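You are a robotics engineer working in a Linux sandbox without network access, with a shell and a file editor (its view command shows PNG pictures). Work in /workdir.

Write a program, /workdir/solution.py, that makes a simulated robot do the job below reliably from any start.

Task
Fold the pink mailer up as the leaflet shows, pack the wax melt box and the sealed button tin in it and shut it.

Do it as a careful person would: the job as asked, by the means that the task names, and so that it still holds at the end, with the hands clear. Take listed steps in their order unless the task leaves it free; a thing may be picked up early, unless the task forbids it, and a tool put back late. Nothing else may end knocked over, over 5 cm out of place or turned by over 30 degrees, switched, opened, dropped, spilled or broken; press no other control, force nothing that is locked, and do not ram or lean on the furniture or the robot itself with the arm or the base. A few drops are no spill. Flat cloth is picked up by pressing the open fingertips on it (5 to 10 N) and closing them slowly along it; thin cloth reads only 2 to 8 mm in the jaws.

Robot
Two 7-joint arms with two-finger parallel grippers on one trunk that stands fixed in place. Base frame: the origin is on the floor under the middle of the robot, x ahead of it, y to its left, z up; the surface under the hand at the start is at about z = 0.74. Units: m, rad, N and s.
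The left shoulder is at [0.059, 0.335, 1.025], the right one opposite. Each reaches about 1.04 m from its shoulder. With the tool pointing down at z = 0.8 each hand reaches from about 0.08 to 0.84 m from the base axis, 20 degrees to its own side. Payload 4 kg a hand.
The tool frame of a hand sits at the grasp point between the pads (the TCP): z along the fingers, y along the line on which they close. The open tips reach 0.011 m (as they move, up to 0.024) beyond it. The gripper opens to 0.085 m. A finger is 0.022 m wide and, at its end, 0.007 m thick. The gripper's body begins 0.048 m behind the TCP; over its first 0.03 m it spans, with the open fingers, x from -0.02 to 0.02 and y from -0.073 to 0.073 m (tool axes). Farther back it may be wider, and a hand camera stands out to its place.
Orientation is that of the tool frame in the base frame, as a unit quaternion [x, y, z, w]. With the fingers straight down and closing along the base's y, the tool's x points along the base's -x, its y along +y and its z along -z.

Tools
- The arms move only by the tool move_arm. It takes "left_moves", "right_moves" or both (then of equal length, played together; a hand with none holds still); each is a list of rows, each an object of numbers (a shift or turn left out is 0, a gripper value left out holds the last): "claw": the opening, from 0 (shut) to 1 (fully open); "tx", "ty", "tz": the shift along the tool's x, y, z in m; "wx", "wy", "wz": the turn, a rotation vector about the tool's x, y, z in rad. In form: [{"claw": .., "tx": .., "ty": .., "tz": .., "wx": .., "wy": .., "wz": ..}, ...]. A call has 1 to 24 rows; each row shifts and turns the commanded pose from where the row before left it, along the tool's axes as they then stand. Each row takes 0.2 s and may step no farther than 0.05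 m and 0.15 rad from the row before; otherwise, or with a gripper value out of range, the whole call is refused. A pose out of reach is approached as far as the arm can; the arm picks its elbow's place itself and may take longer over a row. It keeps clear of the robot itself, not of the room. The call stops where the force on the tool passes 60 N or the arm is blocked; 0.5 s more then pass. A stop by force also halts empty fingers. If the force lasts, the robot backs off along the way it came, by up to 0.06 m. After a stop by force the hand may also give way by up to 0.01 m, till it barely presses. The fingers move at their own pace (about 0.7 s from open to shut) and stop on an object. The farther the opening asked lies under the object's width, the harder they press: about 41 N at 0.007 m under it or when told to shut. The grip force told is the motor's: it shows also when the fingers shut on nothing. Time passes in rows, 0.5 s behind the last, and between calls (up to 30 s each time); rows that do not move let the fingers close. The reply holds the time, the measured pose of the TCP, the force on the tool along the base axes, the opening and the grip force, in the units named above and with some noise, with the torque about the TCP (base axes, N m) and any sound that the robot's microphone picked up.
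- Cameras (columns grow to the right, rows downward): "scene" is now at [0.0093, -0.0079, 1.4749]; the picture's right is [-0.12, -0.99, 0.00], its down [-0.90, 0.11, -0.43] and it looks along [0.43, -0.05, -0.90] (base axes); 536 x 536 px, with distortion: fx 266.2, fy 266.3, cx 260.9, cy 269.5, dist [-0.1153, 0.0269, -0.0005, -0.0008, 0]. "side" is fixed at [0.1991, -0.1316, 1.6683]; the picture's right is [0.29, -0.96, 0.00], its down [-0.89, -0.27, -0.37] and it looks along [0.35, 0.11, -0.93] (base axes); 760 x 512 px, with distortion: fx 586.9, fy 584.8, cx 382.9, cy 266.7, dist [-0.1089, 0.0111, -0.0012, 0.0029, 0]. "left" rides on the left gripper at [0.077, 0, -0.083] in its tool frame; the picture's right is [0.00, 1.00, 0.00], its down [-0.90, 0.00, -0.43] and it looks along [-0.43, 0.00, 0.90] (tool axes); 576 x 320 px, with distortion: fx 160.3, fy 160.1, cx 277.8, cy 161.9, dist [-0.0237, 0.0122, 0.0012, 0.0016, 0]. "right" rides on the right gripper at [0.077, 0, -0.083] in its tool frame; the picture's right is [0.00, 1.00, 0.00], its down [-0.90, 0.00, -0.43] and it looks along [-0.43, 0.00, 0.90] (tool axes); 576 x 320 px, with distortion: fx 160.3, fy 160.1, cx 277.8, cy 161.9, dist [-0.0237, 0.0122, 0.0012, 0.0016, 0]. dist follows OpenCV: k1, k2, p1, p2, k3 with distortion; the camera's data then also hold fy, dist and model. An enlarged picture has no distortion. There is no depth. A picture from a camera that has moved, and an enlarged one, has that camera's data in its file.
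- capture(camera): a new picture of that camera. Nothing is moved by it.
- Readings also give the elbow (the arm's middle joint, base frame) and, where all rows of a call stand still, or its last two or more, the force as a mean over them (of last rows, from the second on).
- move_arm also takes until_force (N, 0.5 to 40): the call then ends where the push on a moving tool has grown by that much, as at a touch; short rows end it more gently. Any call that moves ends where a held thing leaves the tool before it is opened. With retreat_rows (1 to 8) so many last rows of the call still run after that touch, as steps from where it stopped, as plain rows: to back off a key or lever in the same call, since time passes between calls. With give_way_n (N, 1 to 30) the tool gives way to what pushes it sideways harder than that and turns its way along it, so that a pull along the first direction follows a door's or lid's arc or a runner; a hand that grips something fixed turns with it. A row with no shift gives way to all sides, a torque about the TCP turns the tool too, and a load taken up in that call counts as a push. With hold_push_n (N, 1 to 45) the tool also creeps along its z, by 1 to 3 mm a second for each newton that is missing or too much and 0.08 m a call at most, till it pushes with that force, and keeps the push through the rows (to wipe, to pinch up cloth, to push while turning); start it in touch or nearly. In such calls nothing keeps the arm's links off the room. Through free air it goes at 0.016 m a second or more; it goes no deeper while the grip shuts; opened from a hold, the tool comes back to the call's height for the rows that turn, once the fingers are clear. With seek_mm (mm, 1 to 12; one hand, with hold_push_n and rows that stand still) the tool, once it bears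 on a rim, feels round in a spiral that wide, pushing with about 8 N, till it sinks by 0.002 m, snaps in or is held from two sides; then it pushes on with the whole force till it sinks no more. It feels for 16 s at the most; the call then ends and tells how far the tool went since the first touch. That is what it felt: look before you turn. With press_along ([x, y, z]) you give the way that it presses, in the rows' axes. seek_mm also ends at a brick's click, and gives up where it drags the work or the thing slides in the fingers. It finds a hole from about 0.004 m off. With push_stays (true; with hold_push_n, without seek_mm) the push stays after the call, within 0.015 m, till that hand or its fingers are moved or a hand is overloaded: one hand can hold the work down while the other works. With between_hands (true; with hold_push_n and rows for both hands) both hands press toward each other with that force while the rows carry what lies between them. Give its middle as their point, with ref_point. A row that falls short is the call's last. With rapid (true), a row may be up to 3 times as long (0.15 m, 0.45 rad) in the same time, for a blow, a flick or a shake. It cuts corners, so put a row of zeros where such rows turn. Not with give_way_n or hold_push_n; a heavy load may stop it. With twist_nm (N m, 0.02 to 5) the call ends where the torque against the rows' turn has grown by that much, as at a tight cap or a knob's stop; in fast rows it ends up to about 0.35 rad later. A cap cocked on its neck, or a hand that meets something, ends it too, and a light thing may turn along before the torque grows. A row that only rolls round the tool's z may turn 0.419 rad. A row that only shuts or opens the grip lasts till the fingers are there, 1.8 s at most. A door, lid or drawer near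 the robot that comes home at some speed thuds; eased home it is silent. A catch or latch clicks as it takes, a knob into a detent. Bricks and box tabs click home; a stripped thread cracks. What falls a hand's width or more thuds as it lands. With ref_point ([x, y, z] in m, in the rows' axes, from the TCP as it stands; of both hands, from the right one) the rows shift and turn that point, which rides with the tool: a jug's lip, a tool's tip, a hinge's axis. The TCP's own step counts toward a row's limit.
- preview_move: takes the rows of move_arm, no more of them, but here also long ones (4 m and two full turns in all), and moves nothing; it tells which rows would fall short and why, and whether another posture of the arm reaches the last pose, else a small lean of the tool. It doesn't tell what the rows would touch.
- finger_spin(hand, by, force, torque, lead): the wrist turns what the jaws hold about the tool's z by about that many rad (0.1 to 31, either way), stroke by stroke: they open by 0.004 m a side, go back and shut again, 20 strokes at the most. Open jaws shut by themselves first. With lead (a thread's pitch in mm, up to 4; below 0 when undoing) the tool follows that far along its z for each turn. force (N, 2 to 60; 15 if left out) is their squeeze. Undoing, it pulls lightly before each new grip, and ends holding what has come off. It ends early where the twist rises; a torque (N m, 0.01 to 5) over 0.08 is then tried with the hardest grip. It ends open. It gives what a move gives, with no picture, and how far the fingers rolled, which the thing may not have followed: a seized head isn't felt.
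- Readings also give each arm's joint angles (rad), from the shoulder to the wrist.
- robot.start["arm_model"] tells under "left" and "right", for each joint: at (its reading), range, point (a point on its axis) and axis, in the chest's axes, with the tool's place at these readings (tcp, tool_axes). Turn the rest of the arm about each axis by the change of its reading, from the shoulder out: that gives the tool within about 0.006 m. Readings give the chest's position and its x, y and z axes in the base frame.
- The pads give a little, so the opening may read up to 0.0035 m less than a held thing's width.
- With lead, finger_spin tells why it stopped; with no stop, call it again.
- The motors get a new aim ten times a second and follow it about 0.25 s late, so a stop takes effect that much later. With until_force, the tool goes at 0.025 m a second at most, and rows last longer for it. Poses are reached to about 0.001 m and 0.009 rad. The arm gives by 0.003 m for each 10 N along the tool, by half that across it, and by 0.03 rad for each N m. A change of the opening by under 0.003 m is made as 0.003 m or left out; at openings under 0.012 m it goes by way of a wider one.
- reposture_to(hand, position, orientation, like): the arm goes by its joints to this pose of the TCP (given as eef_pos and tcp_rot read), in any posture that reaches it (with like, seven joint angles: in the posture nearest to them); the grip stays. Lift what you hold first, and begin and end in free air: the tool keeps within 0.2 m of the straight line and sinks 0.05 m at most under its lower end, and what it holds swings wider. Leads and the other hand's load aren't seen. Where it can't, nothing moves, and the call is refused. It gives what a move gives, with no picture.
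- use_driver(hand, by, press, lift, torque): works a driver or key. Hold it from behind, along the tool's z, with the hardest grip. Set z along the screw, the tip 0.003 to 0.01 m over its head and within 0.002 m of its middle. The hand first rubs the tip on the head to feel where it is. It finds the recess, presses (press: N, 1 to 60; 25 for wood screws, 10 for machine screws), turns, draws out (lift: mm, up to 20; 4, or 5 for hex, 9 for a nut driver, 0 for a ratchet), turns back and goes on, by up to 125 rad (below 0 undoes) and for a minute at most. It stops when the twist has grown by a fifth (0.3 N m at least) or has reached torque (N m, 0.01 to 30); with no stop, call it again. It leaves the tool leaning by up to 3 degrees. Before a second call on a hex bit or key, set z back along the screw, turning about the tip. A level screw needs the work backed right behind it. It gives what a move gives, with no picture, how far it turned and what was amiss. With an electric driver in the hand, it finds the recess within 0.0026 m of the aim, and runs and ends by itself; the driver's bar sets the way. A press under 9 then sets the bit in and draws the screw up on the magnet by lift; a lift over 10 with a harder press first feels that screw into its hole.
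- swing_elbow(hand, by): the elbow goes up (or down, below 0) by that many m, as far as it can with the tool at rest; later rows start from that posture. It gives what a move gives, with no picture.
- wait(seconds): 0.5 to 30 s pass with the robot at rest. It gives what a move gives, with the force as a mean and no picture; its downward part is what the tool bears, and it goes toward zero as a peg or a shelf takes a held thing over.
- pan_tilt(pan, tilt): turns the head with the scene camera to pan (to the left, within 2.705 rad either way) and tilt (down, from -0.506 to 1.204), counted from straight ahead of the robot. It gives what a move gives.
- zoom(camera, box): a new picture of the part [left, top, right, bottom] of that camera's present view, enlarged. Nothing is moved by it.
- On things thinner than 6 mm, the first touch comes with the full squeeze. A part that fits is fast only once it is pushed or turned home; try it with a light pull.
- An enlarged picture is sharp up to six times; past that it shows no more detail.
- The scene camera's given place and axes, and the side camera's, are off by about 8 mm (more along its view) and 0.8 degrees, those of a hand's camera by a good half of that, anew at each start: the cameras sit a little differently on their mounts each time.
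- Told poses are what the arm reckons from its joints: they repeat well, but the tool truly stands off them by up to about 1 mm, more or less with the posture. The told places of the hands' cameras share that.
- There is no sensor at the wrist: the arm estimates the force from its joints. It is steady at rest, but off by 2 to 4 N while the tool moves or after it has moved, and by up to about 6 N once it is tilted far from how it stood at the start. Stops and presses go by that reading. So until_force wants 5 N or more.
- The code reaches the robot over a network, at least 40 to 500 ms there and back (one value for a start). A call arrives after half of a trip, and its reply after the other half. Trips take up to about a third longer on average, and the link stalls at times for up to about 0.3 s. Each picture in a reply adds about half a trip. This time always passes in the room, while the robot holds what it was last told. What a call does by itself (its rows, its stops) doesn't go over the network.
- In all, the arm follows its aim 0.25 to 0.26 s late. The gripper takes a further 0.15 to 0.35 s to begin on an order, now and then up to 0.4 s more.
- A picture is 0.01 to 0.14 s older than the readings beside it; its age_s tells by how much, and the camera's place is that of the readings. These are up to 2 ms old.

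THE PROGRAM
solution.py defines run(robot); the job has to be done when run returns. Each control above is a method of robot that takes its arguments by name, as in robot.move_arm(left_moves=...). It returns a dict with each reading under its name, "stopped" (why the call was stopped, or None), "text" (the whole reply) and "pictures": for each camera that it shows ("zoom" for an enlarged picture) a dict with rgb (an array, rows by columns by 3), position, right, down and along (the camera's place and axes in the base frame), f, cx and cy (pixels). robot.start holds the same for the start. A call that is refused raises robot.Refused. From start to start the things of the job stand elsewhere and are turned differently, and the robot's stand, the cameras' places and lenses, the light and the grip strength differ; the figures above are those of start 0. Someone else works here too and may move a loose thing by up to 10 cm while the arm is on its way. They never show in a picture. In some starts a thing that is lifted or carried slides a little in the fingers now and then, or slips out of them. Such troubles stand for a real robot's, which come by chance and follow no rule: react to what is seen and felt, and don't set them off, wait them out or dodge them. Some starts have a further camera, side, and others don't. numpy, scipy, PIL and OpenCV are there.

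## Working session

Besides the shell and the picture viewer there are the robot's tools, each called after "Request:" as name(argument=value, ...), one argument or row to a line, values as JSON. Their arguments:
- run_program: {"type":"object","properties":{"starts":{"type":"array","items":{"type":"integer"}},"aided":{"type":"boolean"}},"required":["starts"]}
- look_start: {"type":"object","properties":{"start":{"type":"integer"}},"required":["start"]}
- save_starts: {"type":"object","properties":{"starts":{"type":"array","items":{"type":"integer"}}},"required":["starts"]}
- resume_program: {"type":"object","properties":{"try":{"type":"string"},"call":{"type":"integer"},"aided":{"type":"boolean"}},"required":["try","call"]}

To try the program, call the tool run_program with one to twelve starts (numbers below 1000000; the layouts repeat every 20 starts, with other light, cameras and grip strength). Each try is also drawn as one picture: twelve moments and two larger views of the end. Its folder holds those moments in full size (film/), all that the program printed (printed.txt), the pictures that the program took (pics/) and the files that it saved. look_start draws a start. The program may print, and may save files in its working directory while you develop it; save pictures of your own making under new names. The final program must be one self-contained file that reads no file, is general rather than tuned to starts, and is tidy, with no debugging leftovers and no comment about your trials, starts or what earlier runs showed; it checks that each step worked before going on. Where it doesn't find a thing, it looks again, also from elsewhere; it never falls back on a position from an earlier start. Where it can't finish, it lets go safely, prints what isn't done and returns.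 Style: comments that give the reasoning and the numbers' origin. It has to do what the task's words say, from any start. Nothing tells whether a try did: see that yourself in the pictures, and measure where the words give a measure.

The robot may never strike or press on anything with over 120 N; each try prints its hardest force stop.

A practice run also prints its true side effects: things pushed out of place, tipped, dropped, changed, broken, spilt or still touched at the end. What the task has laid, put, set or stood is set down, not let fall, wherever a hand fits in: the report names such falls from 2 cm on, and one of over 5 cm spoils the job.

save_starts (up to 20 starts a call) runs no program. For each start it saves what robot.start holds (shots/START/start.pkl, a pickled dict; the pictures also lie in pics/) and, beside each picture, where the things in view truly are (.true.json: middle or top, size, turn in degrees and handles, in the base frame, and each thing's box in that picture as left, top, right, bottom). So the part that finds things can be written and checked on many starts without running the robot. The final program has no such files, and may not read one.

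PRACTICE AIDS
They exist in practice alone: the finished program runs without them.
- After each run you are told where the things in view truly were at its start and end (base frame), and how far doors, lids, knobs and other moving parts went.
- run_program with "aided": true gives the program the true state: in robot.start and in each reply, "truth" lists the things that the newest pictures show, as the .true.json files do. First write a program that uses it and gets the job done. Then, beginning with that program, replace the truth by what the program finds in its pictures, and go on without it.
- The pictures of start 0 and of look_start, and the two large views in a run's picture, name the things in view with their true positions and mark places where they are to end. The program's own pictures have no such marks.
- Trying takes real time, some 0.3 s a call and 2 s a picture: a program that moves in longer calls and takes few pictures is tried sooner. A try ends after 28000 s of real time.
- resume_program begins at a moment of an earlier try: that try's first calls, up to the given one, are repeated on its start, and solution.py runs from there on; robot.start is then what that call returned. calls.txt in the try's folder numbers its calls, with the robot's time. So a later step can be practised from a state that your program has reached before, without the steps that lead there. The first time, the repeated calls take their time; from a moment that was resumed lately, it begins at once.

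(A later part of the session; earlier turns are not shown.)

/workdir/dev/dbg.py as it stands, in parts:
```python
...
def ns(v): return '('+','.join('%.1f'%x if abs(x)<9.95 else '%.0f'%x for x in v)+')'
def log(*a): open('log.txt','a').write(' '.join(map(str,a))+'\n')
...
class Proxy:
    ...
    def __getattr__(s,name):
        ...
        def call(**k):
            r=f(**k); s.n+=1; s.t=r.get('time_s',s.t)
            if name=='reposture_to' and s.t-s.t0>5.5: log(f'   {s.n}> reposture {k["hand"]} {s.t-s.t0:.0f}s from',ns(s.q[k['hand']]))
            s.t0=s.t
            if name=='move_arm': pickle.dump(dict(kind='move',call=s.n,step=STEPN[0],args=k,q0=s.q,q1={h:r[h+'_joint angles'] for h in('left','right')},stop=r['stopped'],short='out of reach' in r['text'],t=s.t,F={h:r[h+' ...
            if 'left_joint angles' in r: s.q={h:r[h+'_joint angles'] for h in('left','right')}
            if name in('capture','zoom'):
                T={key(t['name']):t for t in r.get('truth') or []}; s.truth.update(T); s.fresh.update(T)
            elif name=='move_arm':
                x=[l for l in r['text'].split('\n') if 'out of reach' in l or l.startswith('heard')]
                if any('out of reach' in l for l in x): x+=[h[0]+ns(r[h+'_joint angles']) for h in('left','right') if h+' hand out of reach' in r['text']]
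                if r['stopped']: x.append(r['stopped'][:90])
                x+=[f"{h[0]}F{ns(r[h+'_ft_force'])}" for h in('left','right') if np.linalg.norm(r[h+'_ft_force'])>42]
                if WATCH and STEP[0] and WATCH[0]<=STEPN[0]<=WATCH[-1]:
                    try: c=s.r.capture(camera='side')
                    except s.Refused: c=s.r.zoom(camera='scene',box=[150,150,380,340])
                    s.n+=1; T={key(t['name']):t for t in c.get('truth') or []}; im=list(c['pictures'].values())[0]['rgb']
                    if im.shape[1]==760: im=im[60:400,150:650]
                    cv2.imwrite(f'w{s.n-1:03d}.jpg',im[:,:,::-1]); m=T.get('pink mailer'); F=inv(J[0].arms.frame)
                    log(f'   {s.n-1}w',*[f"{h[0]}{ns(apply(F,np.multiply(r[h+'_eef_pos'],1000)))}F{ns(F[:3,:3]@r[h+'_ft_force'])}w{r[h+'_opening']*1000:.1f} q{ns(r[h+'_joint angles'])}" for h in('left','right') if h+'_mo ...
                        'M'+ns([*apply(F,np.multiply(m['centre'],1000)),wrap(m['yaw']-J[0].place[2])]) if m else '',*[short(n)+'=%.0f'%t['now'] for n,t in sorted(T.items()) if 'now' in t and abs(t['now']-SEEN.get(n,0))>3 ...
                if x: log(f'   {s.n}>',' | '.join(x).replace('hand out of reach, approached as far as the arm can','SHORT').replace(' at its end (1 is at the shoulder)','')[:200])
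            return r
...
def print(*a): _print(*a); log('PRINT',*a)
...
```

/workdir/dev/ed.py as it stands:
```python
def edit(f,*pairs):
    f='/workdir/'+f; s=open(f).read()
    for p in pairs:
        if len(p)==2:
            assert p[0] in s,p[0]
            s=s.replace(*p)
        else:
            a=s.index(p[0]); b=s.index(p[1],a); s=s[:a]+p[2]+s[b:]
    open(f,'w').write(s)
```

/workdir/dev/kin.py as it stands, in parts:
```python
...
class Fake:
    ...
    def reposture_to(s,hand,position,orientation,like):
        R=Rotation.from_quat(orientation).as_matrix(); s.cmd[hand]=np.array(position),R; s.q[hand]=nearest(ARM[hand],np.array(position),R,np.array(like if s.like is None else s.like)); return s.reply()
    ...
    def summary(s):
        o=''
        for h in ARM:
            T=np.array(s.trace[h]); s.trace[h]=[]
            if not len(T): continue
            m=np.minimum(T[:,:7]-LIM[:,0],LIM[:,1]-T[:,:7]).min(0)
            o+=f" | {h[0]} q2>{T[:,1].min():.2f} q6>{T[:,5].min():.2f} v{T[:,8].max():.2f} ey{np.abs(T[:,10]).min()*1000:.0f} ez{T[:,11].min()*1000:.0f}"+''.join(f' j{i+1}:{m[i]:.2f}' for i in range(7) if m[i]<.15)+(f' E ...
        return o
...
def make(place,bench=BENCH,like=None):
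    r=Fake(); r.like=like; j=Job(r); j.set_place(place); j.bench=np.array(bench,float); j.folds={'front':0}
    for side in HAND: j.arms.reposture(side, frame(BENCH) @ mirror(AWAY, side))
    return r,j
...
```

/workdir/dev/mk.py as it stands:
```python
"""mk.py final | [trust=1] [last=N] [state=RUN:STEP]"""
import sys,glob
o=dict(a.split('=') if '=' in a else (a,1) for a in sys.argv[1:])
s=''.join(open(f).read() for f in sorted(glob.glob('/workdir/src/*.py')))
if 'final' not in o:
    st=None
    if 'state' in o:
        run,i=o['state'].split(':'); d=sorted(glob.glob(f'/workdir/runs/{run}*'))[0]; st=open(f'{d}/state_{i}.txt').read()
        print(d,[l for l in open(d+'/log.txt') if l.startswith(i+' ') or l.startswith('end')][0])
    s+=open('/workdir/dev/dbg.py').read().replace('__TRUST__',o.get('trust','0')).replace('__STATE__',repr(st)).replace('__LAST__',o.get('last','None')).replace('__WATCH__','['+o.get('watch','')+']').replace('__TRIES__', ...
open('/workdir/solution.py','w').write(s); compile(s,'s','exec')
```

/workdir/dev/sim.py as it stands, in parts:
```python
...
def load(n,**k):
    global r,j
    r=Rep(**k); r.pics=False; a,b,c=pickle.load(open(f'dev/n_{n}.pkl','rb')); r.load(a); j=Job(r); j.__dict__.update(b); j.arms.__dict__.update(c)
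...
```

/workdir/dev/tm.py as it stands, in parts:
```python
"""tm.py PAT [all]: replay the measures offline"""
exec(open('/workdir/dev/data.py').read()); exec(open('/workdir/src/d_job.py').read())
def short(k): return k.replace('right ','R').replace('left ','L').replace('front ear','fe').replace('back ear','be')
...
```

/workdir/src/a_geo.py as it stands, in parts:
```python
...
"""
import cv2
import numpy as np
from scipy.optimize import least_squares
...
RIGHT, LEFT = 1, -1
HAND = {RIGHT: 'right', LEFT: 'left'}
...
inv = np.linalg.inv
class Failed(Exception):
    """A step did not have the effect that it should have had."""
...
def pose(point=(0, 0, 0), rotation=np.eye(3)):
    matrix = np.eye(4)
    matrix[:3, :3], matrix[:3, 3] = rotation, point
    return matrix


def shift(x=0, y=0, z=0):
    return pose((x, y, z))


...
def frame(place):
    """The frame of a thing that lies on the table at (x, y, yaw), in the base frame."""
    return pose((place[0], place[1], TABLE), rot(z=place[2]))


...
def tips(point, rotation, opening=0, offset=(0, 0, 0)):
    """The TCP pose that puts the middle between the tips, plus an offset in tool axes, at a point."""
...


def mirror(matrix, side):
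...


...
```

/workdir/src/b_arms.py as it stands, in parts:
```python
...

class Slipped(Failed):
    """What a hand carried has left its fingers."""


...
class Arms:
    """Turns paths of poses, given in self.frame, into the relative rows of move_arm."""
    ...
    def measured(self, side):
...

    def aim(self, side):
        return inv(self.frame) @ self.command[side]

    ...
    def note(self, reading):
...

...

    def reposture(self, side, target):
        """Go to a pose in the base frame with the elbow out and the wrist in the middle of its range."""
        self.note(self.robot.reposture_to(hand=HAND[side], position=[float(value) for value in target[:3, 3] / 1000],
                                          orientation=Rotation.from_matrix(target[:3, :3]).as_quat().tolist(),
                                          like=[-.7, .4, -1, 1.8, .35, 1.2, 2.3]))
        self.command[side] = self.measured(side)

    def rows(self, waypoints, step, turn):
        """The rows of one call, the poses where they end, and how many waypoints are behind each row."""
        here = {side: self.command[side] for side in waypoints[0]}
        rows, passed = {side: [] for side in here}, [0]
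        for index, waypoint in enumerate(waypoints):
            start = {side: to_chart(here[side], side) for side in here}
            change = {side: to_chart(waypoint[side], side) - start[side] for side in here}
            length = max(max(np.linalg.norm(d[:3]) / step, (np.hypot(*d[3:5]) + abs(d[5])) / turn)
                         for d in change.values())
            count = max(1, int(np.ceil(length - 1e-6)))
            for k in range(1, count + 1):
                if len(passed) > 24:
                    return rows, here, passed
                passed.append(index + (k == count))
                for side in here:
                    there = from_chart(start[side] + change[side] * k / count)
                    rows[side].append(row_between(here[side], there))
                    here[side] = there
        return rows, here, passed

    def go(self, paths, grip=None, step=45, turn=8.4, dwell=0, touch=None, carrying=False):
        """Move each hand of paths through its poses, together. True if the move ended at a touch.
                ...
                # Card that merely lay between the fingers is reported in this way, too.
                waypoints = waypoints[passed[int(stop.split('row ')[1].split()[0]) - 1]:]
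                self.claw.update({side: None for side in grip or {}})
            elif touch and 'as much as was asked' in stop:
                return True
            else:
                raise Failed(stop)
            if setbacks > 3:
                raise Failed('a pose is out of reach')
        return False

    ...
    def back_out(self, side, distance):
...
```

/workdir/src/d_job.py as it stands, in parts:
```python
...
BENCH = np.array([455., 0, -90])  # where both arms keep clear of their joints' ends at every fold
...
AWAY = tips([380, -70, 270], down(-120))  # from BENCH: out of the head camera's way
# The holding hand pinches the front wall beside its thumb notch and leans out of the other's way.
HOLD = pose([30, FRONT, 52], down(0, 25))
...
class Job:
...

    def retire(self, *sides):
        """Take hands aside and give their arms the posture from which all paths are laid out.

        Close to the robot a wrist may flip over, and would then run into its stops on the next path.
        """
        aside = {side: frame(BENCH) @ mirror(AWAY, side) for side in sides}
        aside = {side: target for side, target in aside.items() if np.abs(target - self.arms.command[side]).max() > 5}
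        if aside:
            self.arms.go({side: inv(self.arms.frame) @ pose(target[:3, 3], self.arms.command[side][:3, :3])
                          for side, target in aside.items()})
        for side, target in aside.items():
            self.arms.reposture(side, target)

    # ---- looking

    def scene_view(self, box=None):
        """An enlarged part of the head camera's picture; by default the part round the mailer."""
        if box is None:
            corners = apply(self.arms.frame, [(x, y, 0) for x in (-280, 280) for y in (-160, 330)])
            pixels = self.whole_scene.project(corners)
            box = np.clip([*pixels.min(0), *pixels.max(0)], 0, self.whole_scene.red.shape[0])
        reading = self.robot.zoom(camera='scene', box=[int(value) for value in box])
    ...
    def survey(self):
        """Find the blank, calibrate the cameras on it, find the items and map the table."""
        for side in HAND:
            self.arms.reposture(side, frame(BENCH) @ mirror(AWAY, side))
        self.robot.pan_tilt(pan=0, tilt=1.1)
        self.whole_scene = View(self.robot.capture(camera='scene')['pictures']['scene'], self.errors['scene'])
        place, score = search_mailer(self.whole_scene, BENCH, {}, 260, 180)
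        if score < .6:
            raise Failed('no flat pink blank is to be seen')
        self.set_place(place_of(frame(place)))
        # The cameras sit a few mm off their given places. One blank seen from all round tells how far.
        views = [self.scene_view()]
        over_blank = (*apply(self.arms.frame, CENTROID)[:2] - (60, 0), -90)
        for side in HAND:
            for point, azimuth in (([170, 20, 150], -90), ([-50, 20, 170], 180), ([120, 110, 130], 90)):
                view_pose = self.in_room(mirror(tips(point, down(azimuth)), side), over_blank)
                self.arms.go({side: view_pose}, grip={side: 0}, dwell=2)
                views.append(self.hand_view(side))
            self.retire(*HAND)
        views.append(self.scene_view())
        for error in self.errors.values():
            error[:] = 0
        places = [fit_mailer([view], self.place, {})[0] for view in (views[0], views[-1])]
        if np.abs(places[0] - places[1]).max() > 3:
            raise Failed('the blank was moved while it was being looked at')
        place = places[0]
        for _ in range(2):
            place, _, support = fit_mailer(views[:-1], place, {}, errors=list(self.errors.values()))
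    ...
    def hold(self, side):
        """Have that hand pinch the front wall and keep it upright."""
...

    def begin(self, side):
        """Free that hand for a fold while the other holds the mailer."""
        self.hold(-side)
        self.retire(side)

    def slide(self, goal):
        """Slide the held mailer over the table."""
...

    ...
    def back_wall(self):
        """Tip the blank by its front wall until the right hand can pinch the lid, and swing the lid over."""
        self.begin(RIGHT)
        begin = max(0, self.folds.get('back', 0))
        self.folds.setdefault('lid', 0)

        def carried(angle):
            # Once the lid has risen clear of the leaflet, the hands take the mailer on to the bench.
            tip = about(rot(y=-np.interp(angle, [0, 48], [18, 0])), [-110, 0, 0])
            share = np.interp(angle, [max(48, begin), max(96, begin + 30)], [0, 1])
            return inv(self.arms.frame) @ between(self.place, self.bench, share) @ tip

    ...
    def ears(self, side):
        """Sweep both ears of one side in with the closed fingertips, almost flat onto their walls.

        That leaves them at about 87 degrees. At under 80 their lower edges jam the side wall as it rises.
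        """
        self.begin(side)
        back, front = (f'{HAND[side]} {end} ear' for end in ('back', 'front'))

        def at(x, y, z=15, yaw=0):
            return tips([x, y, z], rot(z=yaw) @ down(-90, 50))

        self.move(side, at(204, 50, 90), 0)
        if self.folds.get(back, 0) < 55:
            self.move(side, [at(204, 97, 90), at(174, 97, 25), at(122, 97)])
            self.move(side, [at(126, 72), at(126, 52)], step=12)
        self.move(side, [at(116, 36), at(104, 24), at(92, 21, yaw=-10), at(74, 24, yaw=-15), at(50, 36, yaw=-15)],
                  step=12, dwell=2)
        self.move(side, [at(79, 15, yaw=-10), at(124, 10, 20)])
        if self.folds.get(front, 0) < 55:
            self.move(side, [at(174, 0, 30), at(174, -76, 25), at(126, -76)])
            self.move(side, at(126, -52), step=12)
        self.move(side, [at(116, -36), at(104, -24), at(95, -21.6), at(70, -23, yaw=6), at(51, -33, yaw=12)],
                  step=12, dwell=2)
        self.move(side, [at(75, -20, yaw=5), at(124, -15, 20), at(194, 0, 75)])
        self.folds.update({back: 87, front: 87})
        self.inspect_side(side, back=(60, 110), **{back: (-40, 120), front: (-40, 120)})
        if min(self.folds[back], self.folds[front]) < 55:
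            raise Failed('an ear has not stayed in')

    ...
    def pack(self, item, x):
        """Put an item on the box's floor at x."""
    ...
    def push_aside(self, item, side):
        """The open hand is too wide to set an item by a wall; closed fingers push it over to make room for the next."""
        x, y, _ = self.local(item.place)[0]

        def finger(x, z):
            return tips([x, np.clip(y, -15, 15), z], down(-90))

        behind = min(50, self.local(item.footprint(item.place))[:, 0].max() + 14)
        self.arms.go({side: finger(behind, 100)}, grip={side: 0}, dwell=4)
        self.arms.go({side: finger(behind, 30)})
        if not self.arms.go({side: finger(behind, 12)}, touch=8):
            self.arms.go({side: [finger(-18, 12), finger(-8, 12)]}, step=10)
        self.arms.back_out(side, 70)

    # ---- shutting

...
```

```bash
cd /workdir; python3 - <<'EOF'
exec(open('/workdir/dev/ed.py').read())
edit('src/a_geo.py',("import cv2\n","from contextlib import suppress\n\nimport cv2\n"))
edit('src/b_arms.py',
("class Slipped(Failed):",'''class OutOfReach(Failed):
    """An arm has fallen short of a pose."""


class Slipped(Failed):'''),
("raise Failed('a pose is out of reach')","raise OutOfReach('a pose is out of reach')"),
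("    def reposture(self","    def rows(self",'''    def reposture(self, side, target, joints):
        """Go to a pose in the base frame with about these joint angles, unless the arm has them already."""
        if np.abs(np.subtract(self.reading[f'{HAND[side]}_joint angles'], joints)).max() > .15:
            self.note(self.robot.reposture_to(hand=HAND[side], position=(target[:3, 3] / 1000).tolist(), like=joints,
                                              orientation=Rotation.from_matrix(target[:3, :3]).as_quat().tolist()))
            self.command[side] = self.measured(side)

'''))
edit('src/d_job.py',
("# The holding hand pinches",'''# Joint angles at AWAY, from the arm's model. An elbow that starts high swings inward, and winds the arm up, when
# the hand comes near the robot; one that starts far out sinks to the table when the hand is turned level.
ELBOW_HIGH = [-1.25, .45, -1.53, 1.8, .45, 1.36, 2.23]
ELBOW_HALF = [-1.19, .73, -1.81, 1.8, .7, 1.56, 1.9]
ELBOW_OUT = [-1.0, 1.05, -2.1, 1.8, .9, 1.88, 1.56]
# The holding hand pinches'''),
("    def retire(self","    # ---- looking",'''    def retire(self, *sides, elbow=ELBOW_HALF):
        """Take hands aside and give their arms a known posture, as the arms drift from it along every path."""
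        aside = {side: frame(BENCH) @ mirror(AWAY, side) for side in sides}
        paths = {side: inv(self.arms.frame) @ pose(target[:3, 3], self.arms.command[side][:3, :3])
                 for side, target in aside.items() if np.abs(target - self.arms.command[side]).max() > 5}
        if paths:
            with suppress(OutOfReach):
                self.arms.go(paths)
        for side, target in aside.items():
            self.arms.reposture(side, target, elbow)

'''),
("            self.arms.reposture(side, frame(BENCH) @ mirror(AWAY, side))","            self.arms.reposture(side, frame(BENCH) @ mirror(AWAY, side), ELBOW_HALF)"),
("""        self.retire(*HAND)
        self.arms.go({LEFT: [tips([-10, 12, 200]""","""        self.retire(*HAND, elbow=ELBOW_OUT)
        self.arms.go({LEFT: [tips([-10, 12, 200]"""),
("    def begin(self, side):","    def begin(self, side, elbow=ELBOW_HALF):"),
("        self.hold(-side)\n        self.retire(side)","        self.hold(-side)\n        self.retire(side, elbow=elbow)"),
("""        self.begin(RIGHT)
        begin = max(""","""        self.begin(RIGHT, ELBOW_HIGH)
        begin = max("""),
("""        self.begin(RIGHT)
        self.slide(""","""        self.begin(RIGHT, ELBOW_HIGH)
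        self.slide("""),
("""        self.begin(side)
        name, lid""","""        self.begin(side, ELBOW_HIGH)
        name, lid"""),
)
edit('dev/kin.py',("j.arms.reposture(side, frame(BENCH) @ mirror(AWAY, side))","j.arms.reposture(side, frame(BENCH) @ mirror(AWAY, side),ELBOW_HALF)"))
EOF
python3 dev/kin.py "
T=frame(BENCH)@AWAY
for l in (ELBOW_HIGH,ELBOW_HALF,ELBOW_OUT): print(nearest(ARM['right'],T[:3,3]/1000,T[:3,:3],np.array(l)))
for pl in ([380,-20,-87],):
    r,j=make(pl); play(r,j,[2,3,4,5,6,7,10,11,12,13])
import json,glob
def check(s,side,what): pass
Arms.opening=lambda s,side:s.claw[side]+4.5 if s.claw[side] else 2.7
for s in range(20):
    t={x['name']:x for x in json.load(open(glob.glob(f'/workdir/shots/{s}/pics/*scene.true.json')[0]))}
    r,j=make(BENCH); j.folds={'front':90,'back':90,'lid':-27,**{f'{h} {p}':90 for h in ('left','right') for p in ('outer','top','inner','front ear','back ear')}}
    for it,n in((j.wax,'wax melt box'),(j.tin,'sealed button tin')): it.place=np.r_[np.multiply(t[n]['centre'][:2],1000),t[n]['yaw']]
    try: j.pack(j.wax,-20); j.pack(j.tin,19); bad=''
    except Failed as e: bad=e
    print(s,r.summary(),bad)
"
```

```text
[-1.26  0.44 -1.54  1.8   0.45  1.36  2.24]
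[-1.19  0.73 -1.81  1.8   0.7   1.56  1.9 ]
[-1.    1.04 -2.1   1.8   0.9   1.89  1.56]
 2  | l q2>0.77 q6>1.04 v0.19 ey240 ez1213 | r q2>0.36 q6>0.55 v0.28 ey212 ez1259 
 3  | l q2>0.17 q6>-0.65 v0.18 ey244 ez1266 j4:0.00 ERR5 | r q2>0.38 q6>0.50 v0.18 ey425 ez868 
 4  | r q2>0.80 q6>0.39 v0.31 ey600 ez966 
 5  | l q2>0.26 q6>0.24 v0.31 ey298 ez966 | r q2>0.42 q6>0.24 v0.25 ey296 ez1238 
 6  | l q2>0.77 q6>0.61 v0.14 ey368 ez921 | r q2>0.70 q6>0.12 v0.25 ey293 ez1292 
 7  | l q2>0.42 q6>0.12 v0.25 ey293 ez1205 | r q2>0.25 q6>0.25 v0.14 ey293 ez921 
10  | l q2>0.70 q6>0.25 v0.00 ey293 ez1348 | r q2>0.47 q6>0.49 v0.14 ey506 ez874 j7:0.13 
11  | r q2>0.48 q6>0.49 v0.14 ey512 ez963 
12  | l q2>0.25 q6>0.25 v0.14 ey293 ez973 | r q2>0.42 q6>0.24 v0.25 ey296 ez1294 
13  | l q2>0.68 q6>0.59 v0.13 ey577 ez878 | r q2>0.25 q6>-0.02 v0.42 ey225 ez1177 Traceback (most recent call last):
  File "/workdir/dev/kin.py", line 68, in <module>
    if __name__=='__main__': exec(sys.argv[1])
                             ~~~~^^^^^^^^^^^^^
  File "<string>", line 10, in <module>
TypeError: string indices must be integers, not 'str'
```

```bash
cd /workdir; cat > dev/k2.py <<'EOF'
import json,glob
Arms.opening=lambda s,side:s.claw[side]+4.5 if s.claw[side] else 2.7
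def things(s):
    t=json.load(open(glob.glob(f'/workdir/shots/{s}/pics/*scene.true.json')[0])); t=t if isinstance(t,list) else t['things']
    return {x['name']:x for x in t}
for s in range(20):
    t=things(s)
    r,j=make(BENCH); j.folds={'front':90,'back':90,'lid':-27,**{f'{h} {p}':90 for h in ('left','right') for p in ('outer','top','inner','front ear','back ear')}}
    for it,n in((j.wax,'wax melt box'),(j.tin,'sealed button tin')): it.place=np.r_[np.multiply(t[n]['centre'][:2],1000),t[n]['yaw']]
    try: j.pack(j.wax,-20); j.pack(j.tin,19); bad=''
    except Failed as e: bad=e
    print(s,r.summary(),bad)
EOF
python3 dev/kin.py "exec(open('dev/k2.py').read())"
```

```text
0  | l q2>0.27 q6>0.18 v0.15 ey279 ez1201 | r q2>0.76 q6>1.14 v0.14 ey308 ez1175 
1  | l q2>0.76 q6>1.10 v0.14 ey283 ez1194 | r q2>0.76 q6>1.16 v0.14 ey308 ez1173 
2  | l q2>0.76 q6>0.96 v0.14 ey282 ez1195 | r q2>0.76 q6>1.16 v0.21 ey308 ez1139 
3  | l q2>0.27 q6>0.23 v0.15 ey267 ez1183 | r q2>0.76 q6>1.17 v0.17 ey328 ez1159 
4  | l q2>0.76 q6>1.08 v0.14 ey283 ez1194 | r q2>0.76 q6>1.16 v0.36 ey308 ez1099 
5  | l q2>0.25 q6>0.14 v0.16 ey250 ez1201 | r q2>0.77 q6>1.12 v0.27 ey335 ez1114 
6  | l q2>0.76 q6>1.06 v0.14 ey284 ez1191 | r q2>0.76 q6>1.10 v0.14 ey307 ez1190 
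7  | l q2>0.61 q6>0.69 v0.14 ey282 ez1198 | r q2>0.26 q6>0.13 v0.16 ey292 ez1214 
8  | l q2>0.76 q6>1.16 v0.14 ey286 ez1183 | r q2>0.24 q6>0.15 v0.16 ey265 ez1207 
9  | l q2>0.76 q6>0.96 v0.14 ey282 ez1196 | r q2>0.76 q6>1.16 v0.14 ey308 ez1176 
10  | l q2>0.76 q6>0.99 v0.14 ey283 ez1195 | r q2>0.76 q6>1.16 v0.19 ey308 ez1144 
11  | l q2>0.76 q6>1.13 v0.14 ey283 ez1187 | r q2>0.76 q6>1.16 v0.17 ey308 ez1155 
12  | l q2>0.76 q6>1.12 v0.14 ey283 ez1194 | r q2>0.76 q6>1.16 v0.17 ey308 ez1165 
13  | l q2>0.25 q6>0.14 v0.16 ey257 ez1207 | r q2>0.77 q6>1.11 v0.15 ey325 ez1204 
14  | l q2>0.76 q6>1.17 v0.20 ey286 ez1140 | r q2>0.76 q6>1.16 v0.19 ey308 ez1136 
15  | l q2>0.76 q6>1.12 v0.14 ey283 ez1147 | r q2>0.76 q6>1.16 v0.18 ey308 ez1164 
16  | l q2>0.69 q6>0.77 v0.14 ey282 ez1195 | r q2>0.24 q6>0.23 v0.14 ey239 ez1178 
17  | l q2>0.76 q6>1.04 v0.14 ey283 ez1194 | r q2>0.76 q6>1.10 v0.14 ey307 ez1190 
18  | l q2>0.76 q6>1.07 v0.14 ey283 ez1195 | r q2>0.76 q6>1.14 v0.14 ey307 ez1182 
19  | l q2>0.76 q6>1.16 v0.19 ey286 ez1146 | r q2>0.25 q6>0.23 v0.14 ey249 ez1180 
```

```bash
cd /workdir; python3 - <<'EOF'
exec(open('/workdir/dev/ed.py').read())
edit('src/d_job.py',
("""                arms.back_out(side, 70)
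                arms.go({side: shift(z=max(0, 240 - arms.aim(side)[2, 3])) @ arms.aim(side)})
""","""                with suppress(OutOfReach):
                    arms.back_out(side, 70)
                with suppress(OutOfReach):
                    arms.go({side: shift(z=max(0, 240 - arms.aim(side)[2, 3])) @ arms.aim(side)})
"""))
edit('dev/dbg.py',("""            if name=='reposture_to' and s.t-s.t0>5.5: log(f'   {s.n}> reposture {k["hand"]} {s.t-s.t0:.0f}s from',ns(s.q[k['hand']]))""",
"""            if name=='reposture_to' and np.abs(np.subtract(r[k['hand']+'_joint angles'],k['like'])).max()>.15: log(f'   {s.n}> reposture {k["hand"]} {s.t-s.t0:.0f}s got',ns(r[k['hand']+'_joint angles']),r['stopped'])"""))
EOF
python3 dev/mk.py trust=0
```

```text
(no output)
```

Request:
run_program(
  starts=[1,2,3,4,5,6,7,8,9,10,12,13],
  aided=true,
)

```text
start 1: the program ran to its end; ended at 745 s after 354 calls; force stops 0; side effects: none; picture: runs/043_start1/film.png
truly, at the start (base frame, m): pink mailer middle [0.338, -0.014, 0.741], turned -67.0 degrees; wax melt box middle [0.642, 0.285, 0.748], turned -62.0 degrees; pink mailer inside top [0.342, -0.012, 0.743], turned -67.0 degrees; sealed button tin middle [0.59, -0.238, 0.748], turned -53.0 degrees; pink mailer right inner wall middle [0.414, -0.196, 0.741], turned to 0.0 degrees (shut 90.0, open 0.0); pink mailer left lid wing middle [0.453, 0.148, 0.741], turned to 0.0 degrees (shut 90.0, open 0.0); pink mailer right wall top middle [0.4, -0.163, 0.741], turned to 0.0 degrees (shut 90.0, open 0.0); pink mailer right outer wall middle [0.386, -0.13, 0.741], turned to -0.0 degrees (shut 90.0, open 0.0); pink mailer right back ear middle [0.459, -0.086, 0.741], turned to 0.0 degrees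 (shut 90.0, open 0.0); pink mailer left back ear middle [0.372, 0.122, 0.741], turned to 0.0 degrees (shut 90.0, open 0.0); pink mailer tuck flap middle [0.567, 0.081, 0.741], turned to -0.0 degrees (shut 90.0, open 0.0); pink mailer lid middle [0.494, 0.051, 0.741], turned to -0.0 degrees (shut 90.0, open 0.0); pink mailer right lid wing middle [0.534, -0.047, 0.741], turned to 0.0 degrees (shut 90.0, open 0.0); pink mailer right front ear middle [0.304, -0.151, 0.741], turned to -0.0 degrees (shut 90.0, open 0.0); blue daisy blotter middle [0.462, 0.462, 0.754], turned -90.0 degrees; brass v letter middle [0.54, -0.477, 0.754], turned -90.0 degrees
truly, at the end (base frame, m): pink mailer middle [0.455, 0.001, 0.741], turned -90.0 degrees; pink mailer inside top [0.459, 0.001, 0.743], turned -90.0 degrees; sealed button tin middle [0.453, -0.019, 0.751], turned -33.0 degrees; corrugated card layer middle [0.379, 0.462, 0.754], turned -90.0 degrees; ribbed drying rack middle [0.42, 0.462, 0.746], turned -90.0 degrees; blue daisy blotter middle [0.462, 0.462, 0.754], turned -90.0 degrees; pink viola blotter middle [0.296, 0.462, 0.754], turned -90.0 degrees; corrugated card layer middle [0.545, 0.462, 0.754], turned -90.0 degrees; brass v letter middle [0.54, -0.477, 0.754], turned -90.0 degrees; brass k letter middle [0.54, -0.527, 0.754], turned -90.0 degrees; brass diamond ornament middle [0.606, -0.477, 0.754], turned -90.0 degrees; pink mailer left wall top middle [0.454, 0.091, 0.807], turned to 89.1 degrees (shut 90.0, open 0.0); pink mailer right wall top middle [0.455, -0.089, 0.807], turned to 84.2 degrees (shut 90.0, open 0.0); brass e letter middle [0.606, -0.527, 0.754], turned -90.0 degrees; brass wing nut middle [0.548, 0.598, 0.757], turned -90.0 degrees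; pink mailer left front ear middle [0.425, 0.091, 0.773], turned to 89.5 degrees (shut 90.0, open 0.0)
truly, parts that move: pink mailer right inner wall turns from 90 (shut) to 0 (open) degrees: 0 at the start, 0 to 96.4 on the way, 95.1 at the end; pink mailer left lid wing turns from 90 (shut) to 0 (open) degrees: 0 at the start, 0 to 172 on the way, 94.5 at the end; pink mailer right wall top turns from 90 (shut) to 0 (open) degrees: 0 at the start, 0 to 99.5 on the way, 84.2 at the end; pink mailer right outer wall turns from 90 (shut) to 0 (open) degrees: -0 at the start, -0 to 90.4 on the way, 89.6 at the end; pink mailer right back ear turns from 90 (shut) to 0 (open) degrees: 0 at the start, -68.4 to 170.6 on the way, 89.5 at the end; pink mailer left back ear turns from 90 (shut) to 0 (open) degrees: 0 at the start, -37.6 to 171.7 on the way, 89.5 at the end; pink mailer tuck flap turns from 90 (shut) to 0 (open) degrees: -0 at the start, -0.8 to 120.5 on the way, 88.2 at the end; pink mailer lid turns from 90 (shut) to 0 (open) degrees: -0 at the start, -57.9 to 91.5 on the way, 91.4 at the end
fold the front wall: the front wall has not stayed up
done

start 2: the program ran to its end; ended at 777 s after 374 calls; force stops 0; side effects: none; picture: runs/043_start2/film.png
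truly, at the start (base frame, m): pink mailer middle [0.449, 0.051, 0.741], turned -105.0 degrees; wax melt box middle [0.614, 0.274, 0.748], turned 165.0 degrees; pink mailer inside top [0.453, 0.05, 0.743], turned -105.0 degrees; sealed button tin middle [0.666, -0.204, 0.748], turned -160.0 degrees; pink mailer left inner wall middle [0.502, 0.241, 0.741], turned to 0.0 degrees (shut 90.0, open 0.0); pink mailer left wall top middle [0.492, 0.207, 0.741], turned to 0.0 degrees (shut 90.0, open 0.0); pink mailer left outer wall middle [0.483, 0.172, 0.741], turned to -0.0 degrees (shut 90.0, open 0.0); pink mailer left front ear middle [0.399, 0.182, 0.741], turned to -0.0 degrees (shut 90.0, open 0.0); pink mailer left back ear middle [0.56, 0.138, 0.741], turned to 0.0 degrees (shut 90.0, open 0.0); pink mailer right wall top middle [0.406, -0.105, 0.741], turned to 0.0 degrees (shut 90.0, open 0.0); pink mailer right inner wall middle [0.397, -0.139, 0.741], turned to 0.0 degrees (shut 90.0, open 0.0); pink mailer right outer wall middle [0.416, -0.07, 0.741], turned to -0.0 degrees (shut 90.0, open 0.0); pink mailer right back ear middle [0.5, -0.08, 0.741], turned to 0.0 degrees (shut 90.0, open 0.0); pink mailer right front ear middle [0.339, -0.036, 0.741], turned to -0.0 degrees (shut 90.0, open 0.0); pink mailer left lid wing middle [0.64, 0.108, 0.741], turned to 0.0 degrees (shut 90.0, open 0.0); pink mailer right lid wing middle [0.583, -0.096, 0.741], turned to 0.0 degrees (shut 90.0, open 0.0)
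truly, at the end (base frame, m): pink mailer middle [0.62, 0.165, 0.741], turned -29.0 degrees; wax melt box middle [0.581, 0.188, 0.751], turned 69.0 degrees; pink mailer inside top [0.622, 0.168, 0.743], turned -29.0 degrees; sealed button tin middle [0.641, 0.147, 0.751], turned -83.0 degrees; pink viola blotter middle [0.396, 0.512, 0.754], turned -90.0 degrees; pink mailer left lid wing middle [0.548, 0.203, 0.823], turned to 90.9 degrees (shut 90.0, open 0.0); corrugated card layer middle [0.479, 0.512, 0.754], turned -90.0 degrees; pink mailer left wall top middle [0.541, 0.208, 0.807], turned to 90.4 degrees (shut 90.0, open 0.0); pink mailer left back ear middle [0.556, 0.234, 0.772], turned to 89.5 degrees (shut 90.0, open 0.0); ribbed drying rack middle [0.521, 0.512, 0.746], turned -90.0 degrees; pink mailer left outer wall middle [0.538, 0.21, 0.774], turned to 89.6 degrees (shut 90.0, open 0.0); pink mailer left inner wall middle [0.545, 0.206, 0.775], turned to 89.0 degrees (shut 90.0, open 0.0); blue daisy blotter middle [0.562, 0.512, 0.754], turned -90.0 degrees; pink mailer left front ear middle [0.527, 0.183, 0.772], turned to 89.5 degrees (shut 90.0, open 0.0); pink mailer lid middle [0.627, 0.177, 0.841], turned to 47.6 degrees (shut 90.0, open 0.0); pink mailer tuck flap middle [0.596, 0.121, 0.862], turned to 68.1 degrees (shut 90.0, open 0.0)
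truly, parts that move: pink mailer left inner wall turns from 90 (shut) to 0 (open) degrees: 0 at the start, 0 to 101.4 on the way, 89 at the end; pink mailer left wall top turns from 90 (shut) to 0 (open) degrees: 0 at the start, 0 to 99.1 on the way, 90.4 at the end; pink mailer left outer wall turns from 90 (shut) to 0 (open) degrees: -0 at the start, -0.6 to 90.4 on the way, 89.6 at the end; pink mailer left front ear turns from 90 (shut) to 0 (open) degrees: -0 at the start, -3.3 to 169.3 on the way, 89.5 at the end; pink mailer left back ear turns from 90 (shut) to 0 (open) degrees: 0 at the start, -34.7 to 167.1 on the way, 89.5 at the end; pink mailer right wall top turns from 90 (shut) to 0 (open) degrees: 0 at the start, 0 to 99.3 on the way, 80.8 at the end; pink mailer right inner wall turns from 90 (shut) to 0 (open) degrees: 0 at the start, 0 to 109.5 on the way, 98.5 at the end; pink mailer right outer wall turns from 90 (shut) to 0 (open) degrees: -0 at the start, -0 to 90.4 on the way, 89.6 at the end
shut the lid: the lid has not stayed shut
shut the lid: the right hand does not hold the front wall
shut the lid: the right hand does not hold the front wall
shut the lid: a pose is out of reach
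Not done: shut the lid

start 3: the program ran to its end; ended at 848 s after 412 calls; force stops 0; side effects: press base was pushed out of place; picture: runs/043_start3/film.png
truly, at the start (base frame, m): pink mailer middle [0.534, -0.122, 0.741], turned -59.0 degrees; wax melt box middle [0.531, 0.214, 0.748], turned -172.0 degrees; pink mailer inside top [0.537, -0.12, 0.743], turned -59.0 degrees; sealed button tin middle [0.631, -0.386, 0.748], turned 19.0 degrees; pink mailer right front ear middle [0.52, -0.262, 0.741], turned to -0.0 degrees (shut 90.0, open 0.0); pink mailer right inner wall middle [0.635, -0.291, 0.741], turned to 0.0 degrees (shut 90.0, open 0.0); pink mailer right wall top middle [0.617, -0.261, 0.741], turned to 0.0 degrees (shut 90.0, open 0.0); pink mailer right outer wall middle [0.599, -0.23, 0.741], turned to -0.0 degrees (shut 90.0, open 0.0); pink mailer left inner wall middle [0.432, 0.047, 0.741], turned to 0.0 degrees (shut 90.0, open 0.0); pink mailer left back ear middle [0.547, 0.018, 0.741], turned to 0.0 degrees (shut 90.0, open 0.0); pink mailer left lid wing middle [0.623, 0.055, 0.741], turned to 0.0 degrees (shut 90.0, open 0.0); brass v letter middle [0.64, -0.577, 0.754], turned -90.0 degrees; pink mailer left wall top middle [0.45, 0.017, 0.741], turned to 0.0 degrees (shut 90.0, open 0.0); pink mailer left outer wall middle [0.469, -0.014, 0.741], turned to -0.0 degrees (shut 90.0, open 0.0); pink mailer front wall middle [0.461, -0.166, 0.741], turned to 0.0 degrees (shut 90.0, open 0.0); corrugated card layer middle [0.479, 0.362, 0.754], turned -90.0 degrees
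truly, at the end (base frame, m): pink mailer middle [0.454, 0.002, 0.741], turned -90.0 degrees; wax melt box middle [0.453, 0.036, 0.751], turned 1.0 degrees; pink mailer inside top [0.458, 0.002, 0.743], turned -90.0 degrees; sealed button tin middle [0.454, -0.017, 0.751], turned 55.0 degrees; pink viola blotter middle [0.396, 0.362, 0.754], turned -90.0 degrees; corrugated card layer middle [0.479, 0.362, 0.754], turned -90.0 degrees; ribbed drying rack middle [0.521, 0.362, 0.746], turned -90.0 degrees; blue daisy blotter middle [0.561, 0.356, 0.754], turned -87.0 degrees; flower press base middle [0.583, 0.528, 0.781], turned -131.0 degrees; pink mailer left wall top middle [0.453, 0.092, 0.806], turned to 93.6 degrees (shut 90.0, open 0.0); pink mailer right wall top middle [0.454, -0.088, 0.807], turned to 81.7 degrees (shut 90.0, open 0.0); corrugated card layer middle [0.645, 0.362, 0.754], turned -90.0 degrees; pink mailer left front ear middle [0.423, 0.092, 0.773], turned to 89.5 degrees (shut 90.0, open 0.0); pink mailer left outer wall middle [0.453, 0.095, 0.774], turned to 89.6 degrees (shut 90.0, open 0.0); pink mailer right front ear middle [0.425, -0.088, 0.773], turned to 89.5 degrees (shut 90.0, open 0.0); pink mailer right outer wall middle [0.454, -0.092, 0.774], turned to 89.6 degrees (shut 90.0, open 0.0)
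truly, parts that move: pink mailer right front ear turns from 90 (shut) to 0 (open) degrees: -0 at the start, -3.9 to 165.2 on the way, 89.5 at the end; pink mailer right inner wall turns from 90 (shut) to 0 (open) degrees: 0 at the start, 0 to 107.2 on the way, 97.6 at the end; pink mailer right wall top turns from 90 (shut) to 0 (open) degrees: 0 at the start, 0 to 99.5 on the way, 81.7 at the end; pink mailer right outer wall turns from 90 (shut) to 0 (open) degrees: -0 at the start, -0 to 90.4 on the way, 89.6 at the end; pink mailer left inner wall turns from 90 (shut) to 0 (open) degrees: 0 at the start, 0 to 99.5 on the way, 85.7 at the end; pink mailer left back ear turns from 90 (shut) to 0 (open) degrees: 0 at the start, -48.2 to 168.5 on the way, 89.5 at the end; pink mailer left lid wing turns from 90 (shut) to 0 (open) degrees: 0 at the start, 0 to 172 on the way, 91.2 at the end; pink mailer left wall top turns from 90 (shut) to 0 (open) degrees: 0 at the start, 0 to 99.4 on the way, 93.6 at the end
fold the front wall: the front wall has not stayed up
fold the front wall: the front wall has not stayed up
done

start 4: the program ran to its end; ended at 300 s after 156 calls; force stops 0; side effects: none; picture: runs/043_start4/film.png
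truly, at the start (base frame, m): pink mailer middle [0.476, 0.083, 0.741], turned -75.0 degrees; wax melt box middle [0.698, 0.323, 0.748], turned 172.0 degrees; pink mailer inside top [0.48, 0.084, 0.743], turned -75.0 degrees; sealed button tin middle [0.749, -0.236, 0.748], turned -143.0 degrees; pink mailer left inner wall middle [0.423, 0.273, 0.741], turned to 0.0 degrees (shut 90.0, open 0.0); corrugated card layer middle [0.479, 0.462, 0.754], turned -90.0 degrees; pink mailer left wall top middle [0.433, 0.239, 0.741], turned to 0.0 degrees (shut 90.0, open 0.0); ribbed drying rack middle [0.521, 0.462, 0.746], turned -90.0 degrees; blue daisy blotter middle [0.562, 0.462, 0.754], turned -90.0 degrees; pink mailer left back ear middle [0.526, 0.214, 0.741], turned to 0.0 degrees (shut 90.0, open 0.0); pink viola blotter middle [0.396, 0.462, 0.754], turned -90.0 degrees; pink mailer left outer wall middle [0.442, 0.204, 0.741], turned to -0.0 degrees (shut 90.0, open 0.0); brass k letter middle [0.64, -0.527, 0.754], turned -90.0 degrees; pink mailer left lid wing middle [0.61, 0.229, 0.741], turned to 0.0 degrees (shut 90.0, open 0.0); corrugated card layer middle [0.645, 0.462, 0.754], turned -90.0 degrees; brass v letter middle [0.64, -0.477, 0.754], turned -90.0 degrees
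truly, at the end (base frame, m): pink mailer middle [0.442, 0.003, 0.741], turned -89.0 degrees; wax melt box middle [0.698, 0.323, 0.748], turned 172.0 degrees; pink mailer inside top [0.446, 0.003, 0.743], turned -89.0 degrees; sealed button tin middle [0.749, -0.236, 0.748], turned -143.0 degrees; pink viola blotter middle [0.396, 0.462, 0.754], turned -90.0 degrees; corrugated card layer middle [0.479, 0.462, 0.754], turned -90.0 degrees; ribbed drying rack middle [0.521, 0.462, 0.746], turned -90.0 degrees; blue daisy blotter middle [0.562, 0.462, 0.754], turned -90.0 degrees; pink mailer left inner wall middle [0.438, 0.2, 0.742], turned to 0.0 degrees (shut 90.0, open 0.0); pink mailer right inner wall middle [0.446, -0.194, 0.742], turned to 0.0 degrees (shut 90.0, open 0.0); pink mailer left wall top middle [0.439, 0.164, 0.742], turned to -0.0 degrees (shut 90.0, open 0.0); pink mailer right wall top middle [0.446, -0.159, 0.742], turned to -0.0 degrees (shut 90.0, open 0.0); pink mailer left outer wall middle [0.44, 0.129, 0.742], turned to 0.0 degrees (shut 90.0, open 0.0); brass v letter middle [0.64, -0.477, 0.754], turned -90.0 degrees; corrugated card layer middle [0.645, 0.462, 0.754], turned -90.0 degrees; pink mailer right outer wall middle [0.445, -0.123, 0.742], turned to 0.0 degrees (shut 90.0, open 0.0)
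truly, parts that move: pink mailer left inner wall turns from 90 (shut) to 0 (open) degrees: 0 at the start, 0 to 0 on the way, 0 at the end; pink mailer left wall top turns from 90 (shut) to 0 (open) degrees: 0 at the start, 0 to 0 on the way, -0 at the end; pink mailer left back ear turns from 90 (shut) to 0 (open) degrees: 0 at the start, 0 to 0 on the way, 0 at the end; pink mailer left outer wall turns from 90 (shut) to 0 (open) degrees: -0 at the start, -0 to -0 on the way, 0 at the end; pink mailer left lid wing turns from 90 (shut) to 0 (open) degrees: 0 at the start, 0 to 0 on the way, 0 at the end; pink mailer left front ear turns from 90 (shut) to 0 (open) degrees: -0 at the start, -0 to -0 on the way, 0 at the end; pink mailer back wall turns from 90 (shut) to 0 (open) degrees: -0 at the start, -0 to -0 on the way, 0 at the end; pink mailer right wall top turns from 90 (shut) to 0 (open) degrees: 0 at the start, 0 to 0 on the way, -0 at the end
fold the front wall: the front wall has not stayed up
fold the front wall: the front wall has not stayed up
fold the front wall: the front wall has not stayed up
fold the front wall: the front wall has not stayed up
Not done: fold the front wall

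start 5: the program ran to its end; ended at 900 s after 408 calls; force stops 0; side effects: none; picture: runs/043_start5/film.png
truly, at the start (base frame, m): pink mailer middle [0.453, -0.127, 0.741], turned -40.0 degrees; wax melt box middle [0.513, 0.176, 0.748], turned -124.0 degrees; pink mailer inside top [0.455, -0.124, 0.743], turned -40.0 degrees; sealed button tin middle [0.731, -0.321, 0.748], turned -84.0 degrees; pink mailer right front ear middle [0.485, -0.264, 0.741], turned to -0.0 degrees (shut 90.0, open 0.0); pink mailer left lid wing middle [0.48, 0.069, 0.741], turned to 0.0 degrees (shut 90.0, open 0.0); pink mailer right outer wall middle [0.549, -0.209, 0.741], turned to -0.0 degrees (shut 90.0, open 0.0); pink mailer front wall middle [0.398, -0.192, 0.741], turned to 0.0 degrees (shut 90.0, open 0.0); pink mailer left back ear middle [0.42, 0.009, 0.741], turned to 0.0 degrees (shut 90.0, open 0.0); pink mailer right wall top middle [0.577, -0.232, 0.741], turned to 0.0 degrees (shut 90.0, open 0.0); pink mailer right inner wall middle [0.603, -0.255, 0.741], turned to 0.0 degrees (shut 90.0, open 0.0); pink mailer lid middle [0.561, 0.001, 0.741], turned to -0.0 degrees (shut 90.0, open 0.0); pink mailer tuck flap middle [0.613, 0.062, 0.741], turned to -0.0 degrees (shut 90.0, open 0.0); pink mailer left wall top middle [0.329, -0.023, 0.741], turned to 0.0 degrees (shut 90.0, open 0.0); pink mailer right back ear middle [0.593, -0.136, 0.741], turned to 0.0 degrees (shut 90.0, open 0.0); pink mailer left outer wall middle [0.356, -0.046, 0.741], turned to -0.0 degrees (shut 90.0, open 0.0)
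truly, at the end (base frame, m): pink mailer middle [0.604, 0.168, 0.741], turned -26.0 degrees; wax melt box middle [0.566, 0.188, 0.751], turned -110.0 degrees; pink mailer inside top [0.606, 0.171, 0.743], turned -26.0 degrees; sealed button tin middle [0.627, 0.145, 0.751], turned 5.0 degrees; corrugated card layer middle [0.379, 0.362, 0.754], turned -90.0 degrees; ribbed drying rack middle [0.421, 0.362, 0.746], turned -90.0 degrees; blue daisy blotter middle [0.462, 0.362, 0.754], turned -90.0 degrees; pink viola blotter middle [0.296, 0.362, 0.754], turned -90.0 degrees; pink mailer left lid wing middle [0.531, 0.201, 0.821], turned to 93.7 degrees (shut 90.0, open 0.0); pink mailer left wall top middle [0.524, 0.208, 0.807], turned to 88.0 degrees (shut 90.0, open 0.0); corrugated card layer middle [0.545, 0.362, 0.754], turned -90.0 degrees; pink mailer left back ear middle [0.537, 0.234, 0.772], turned to 89.5 degrees (shut 90.0, open 0.0); pink mailer left outer wall middle [0.521, 0.209, 0.774], turned to 89.6 degrees (shut 90.0, open 0.0); pink mailer left inner wall middle [0.527, 0.206, 0.775], turned to 91.4 degrees (shut 90.0, open 0.0); brass wing nut middle [0.548, 0.498, 0.757], turned -90.0 degrees; flower press base middle [0.442, 0.57, 0.772], turned -90.0 degrees
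truly, parts that move: pink mailer right front ear turns from 90 (shut) to 0 (open) degrees: -0 at the start, -5 to 165.8 on the way, 89.5 at the end; pink mailer left lid wing turns from 90 (shut) to 0 (open) degrees: 0 at the start, 0 to 172 on the way, 93.7 at the end; pink mailer right outer wall turns from 90 (shut) to 0 (open) degrees: -0 at the start, -0 to 90.4 on the way, 89.7 at the end; pink mailer front wall turns from 90 (shut) to 0 (open) degrees: 0 at the start, 0 to 137.3 on the way, 90.7 at the end; pink mailer left back ear turns from 90 (shut) to 0 (open) degrees: 0 at the start, -25.1 to 170 on the way, 89.5 at the end; pink mailer right wall top turns from 90 (shut) to 0 (open) degrees: 0 at the start, 0 to 99.4 on the way, 80.5 at the end; pink mailer right inner wall turns from 90 (shut) to 0 (open) degrees: 0 at the start, 0 to 109.6 on the way, 98.8 at the end; pink mailer lid turns from 90 (shut) to 0 (open) degrees: -0 at the start, -52.2 to 86 on the way, 49 at the end
shut the lid: the lid has not stayed shut
shut the lid: the right hand does not hold the front wall
shut the lid: the right hand does not hold the front wall
shut the lid: a pose is out of reach
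Not done: shut the lid

start 6: the program ran to its end; ended at 738 s after 394 calls; force stops 0; side effects: none; picture: runs/043_start6/film.png
truly, at the start (base frame, m): pink mailer middle [0.438, 0.03, 0.741], turned -75.0 degrees; wax melt box middle [0.508, 0.25, 0.748], turned -140.0 degrees; pink mailer inside top [0.442, 0.031, 0.743], turned -75.0 degrees; sealed button tin middle [0.485, -0.26, 0.748], turned 30.0 degrees; blue daisy blotter middle [0.512, 0.412, 0.754], turned -90.0 degrees; corrugated card layer middle [0.595, 0.412, 0.754], turned -90.0 degrees; ribbed drying rack middle [0.471, 0.412, 0.746], turned -90.0 degrees; pink mailer left lid wing middle [0.572, 0.176, 0.741], turned to 0.0 degrees (shut 90.0, open 0.0); corrugated card layer middle [0.429, 0.412, 0.754], turned -90.0 degrees; pink mailer left back ear middle [0.489, 0.161, 0.741], turned to 0.0 degrees (shut 90.0, open 0.0); pink mailer left inner wall middle [0.386, 0.22, 0.741], turned to 0.0 degrees (shut 90.0, open 0.0); pink mailer left wall top middle [0.395, 0.186, 0.741], turned to 0.0 degrees (shut 90.0, open 0.0); pink mailer left outer wall middle [0.405, 0.152, 0.741], turned to -0.0 degrees (shut 90.0, open 0.0); pink viola blotter middle [0.346, 0.412, 0.754], turned -90.0 degrees; pink mailer right inner wall middle [0.489, -0.16, 0.741], turned to 0.0 degrees (shut 90.0, open 0.0); pink mailer lid middle [0.6, 0.074, 0.741], turned to -0.0 degrees (shut 90.0, open 0.0)
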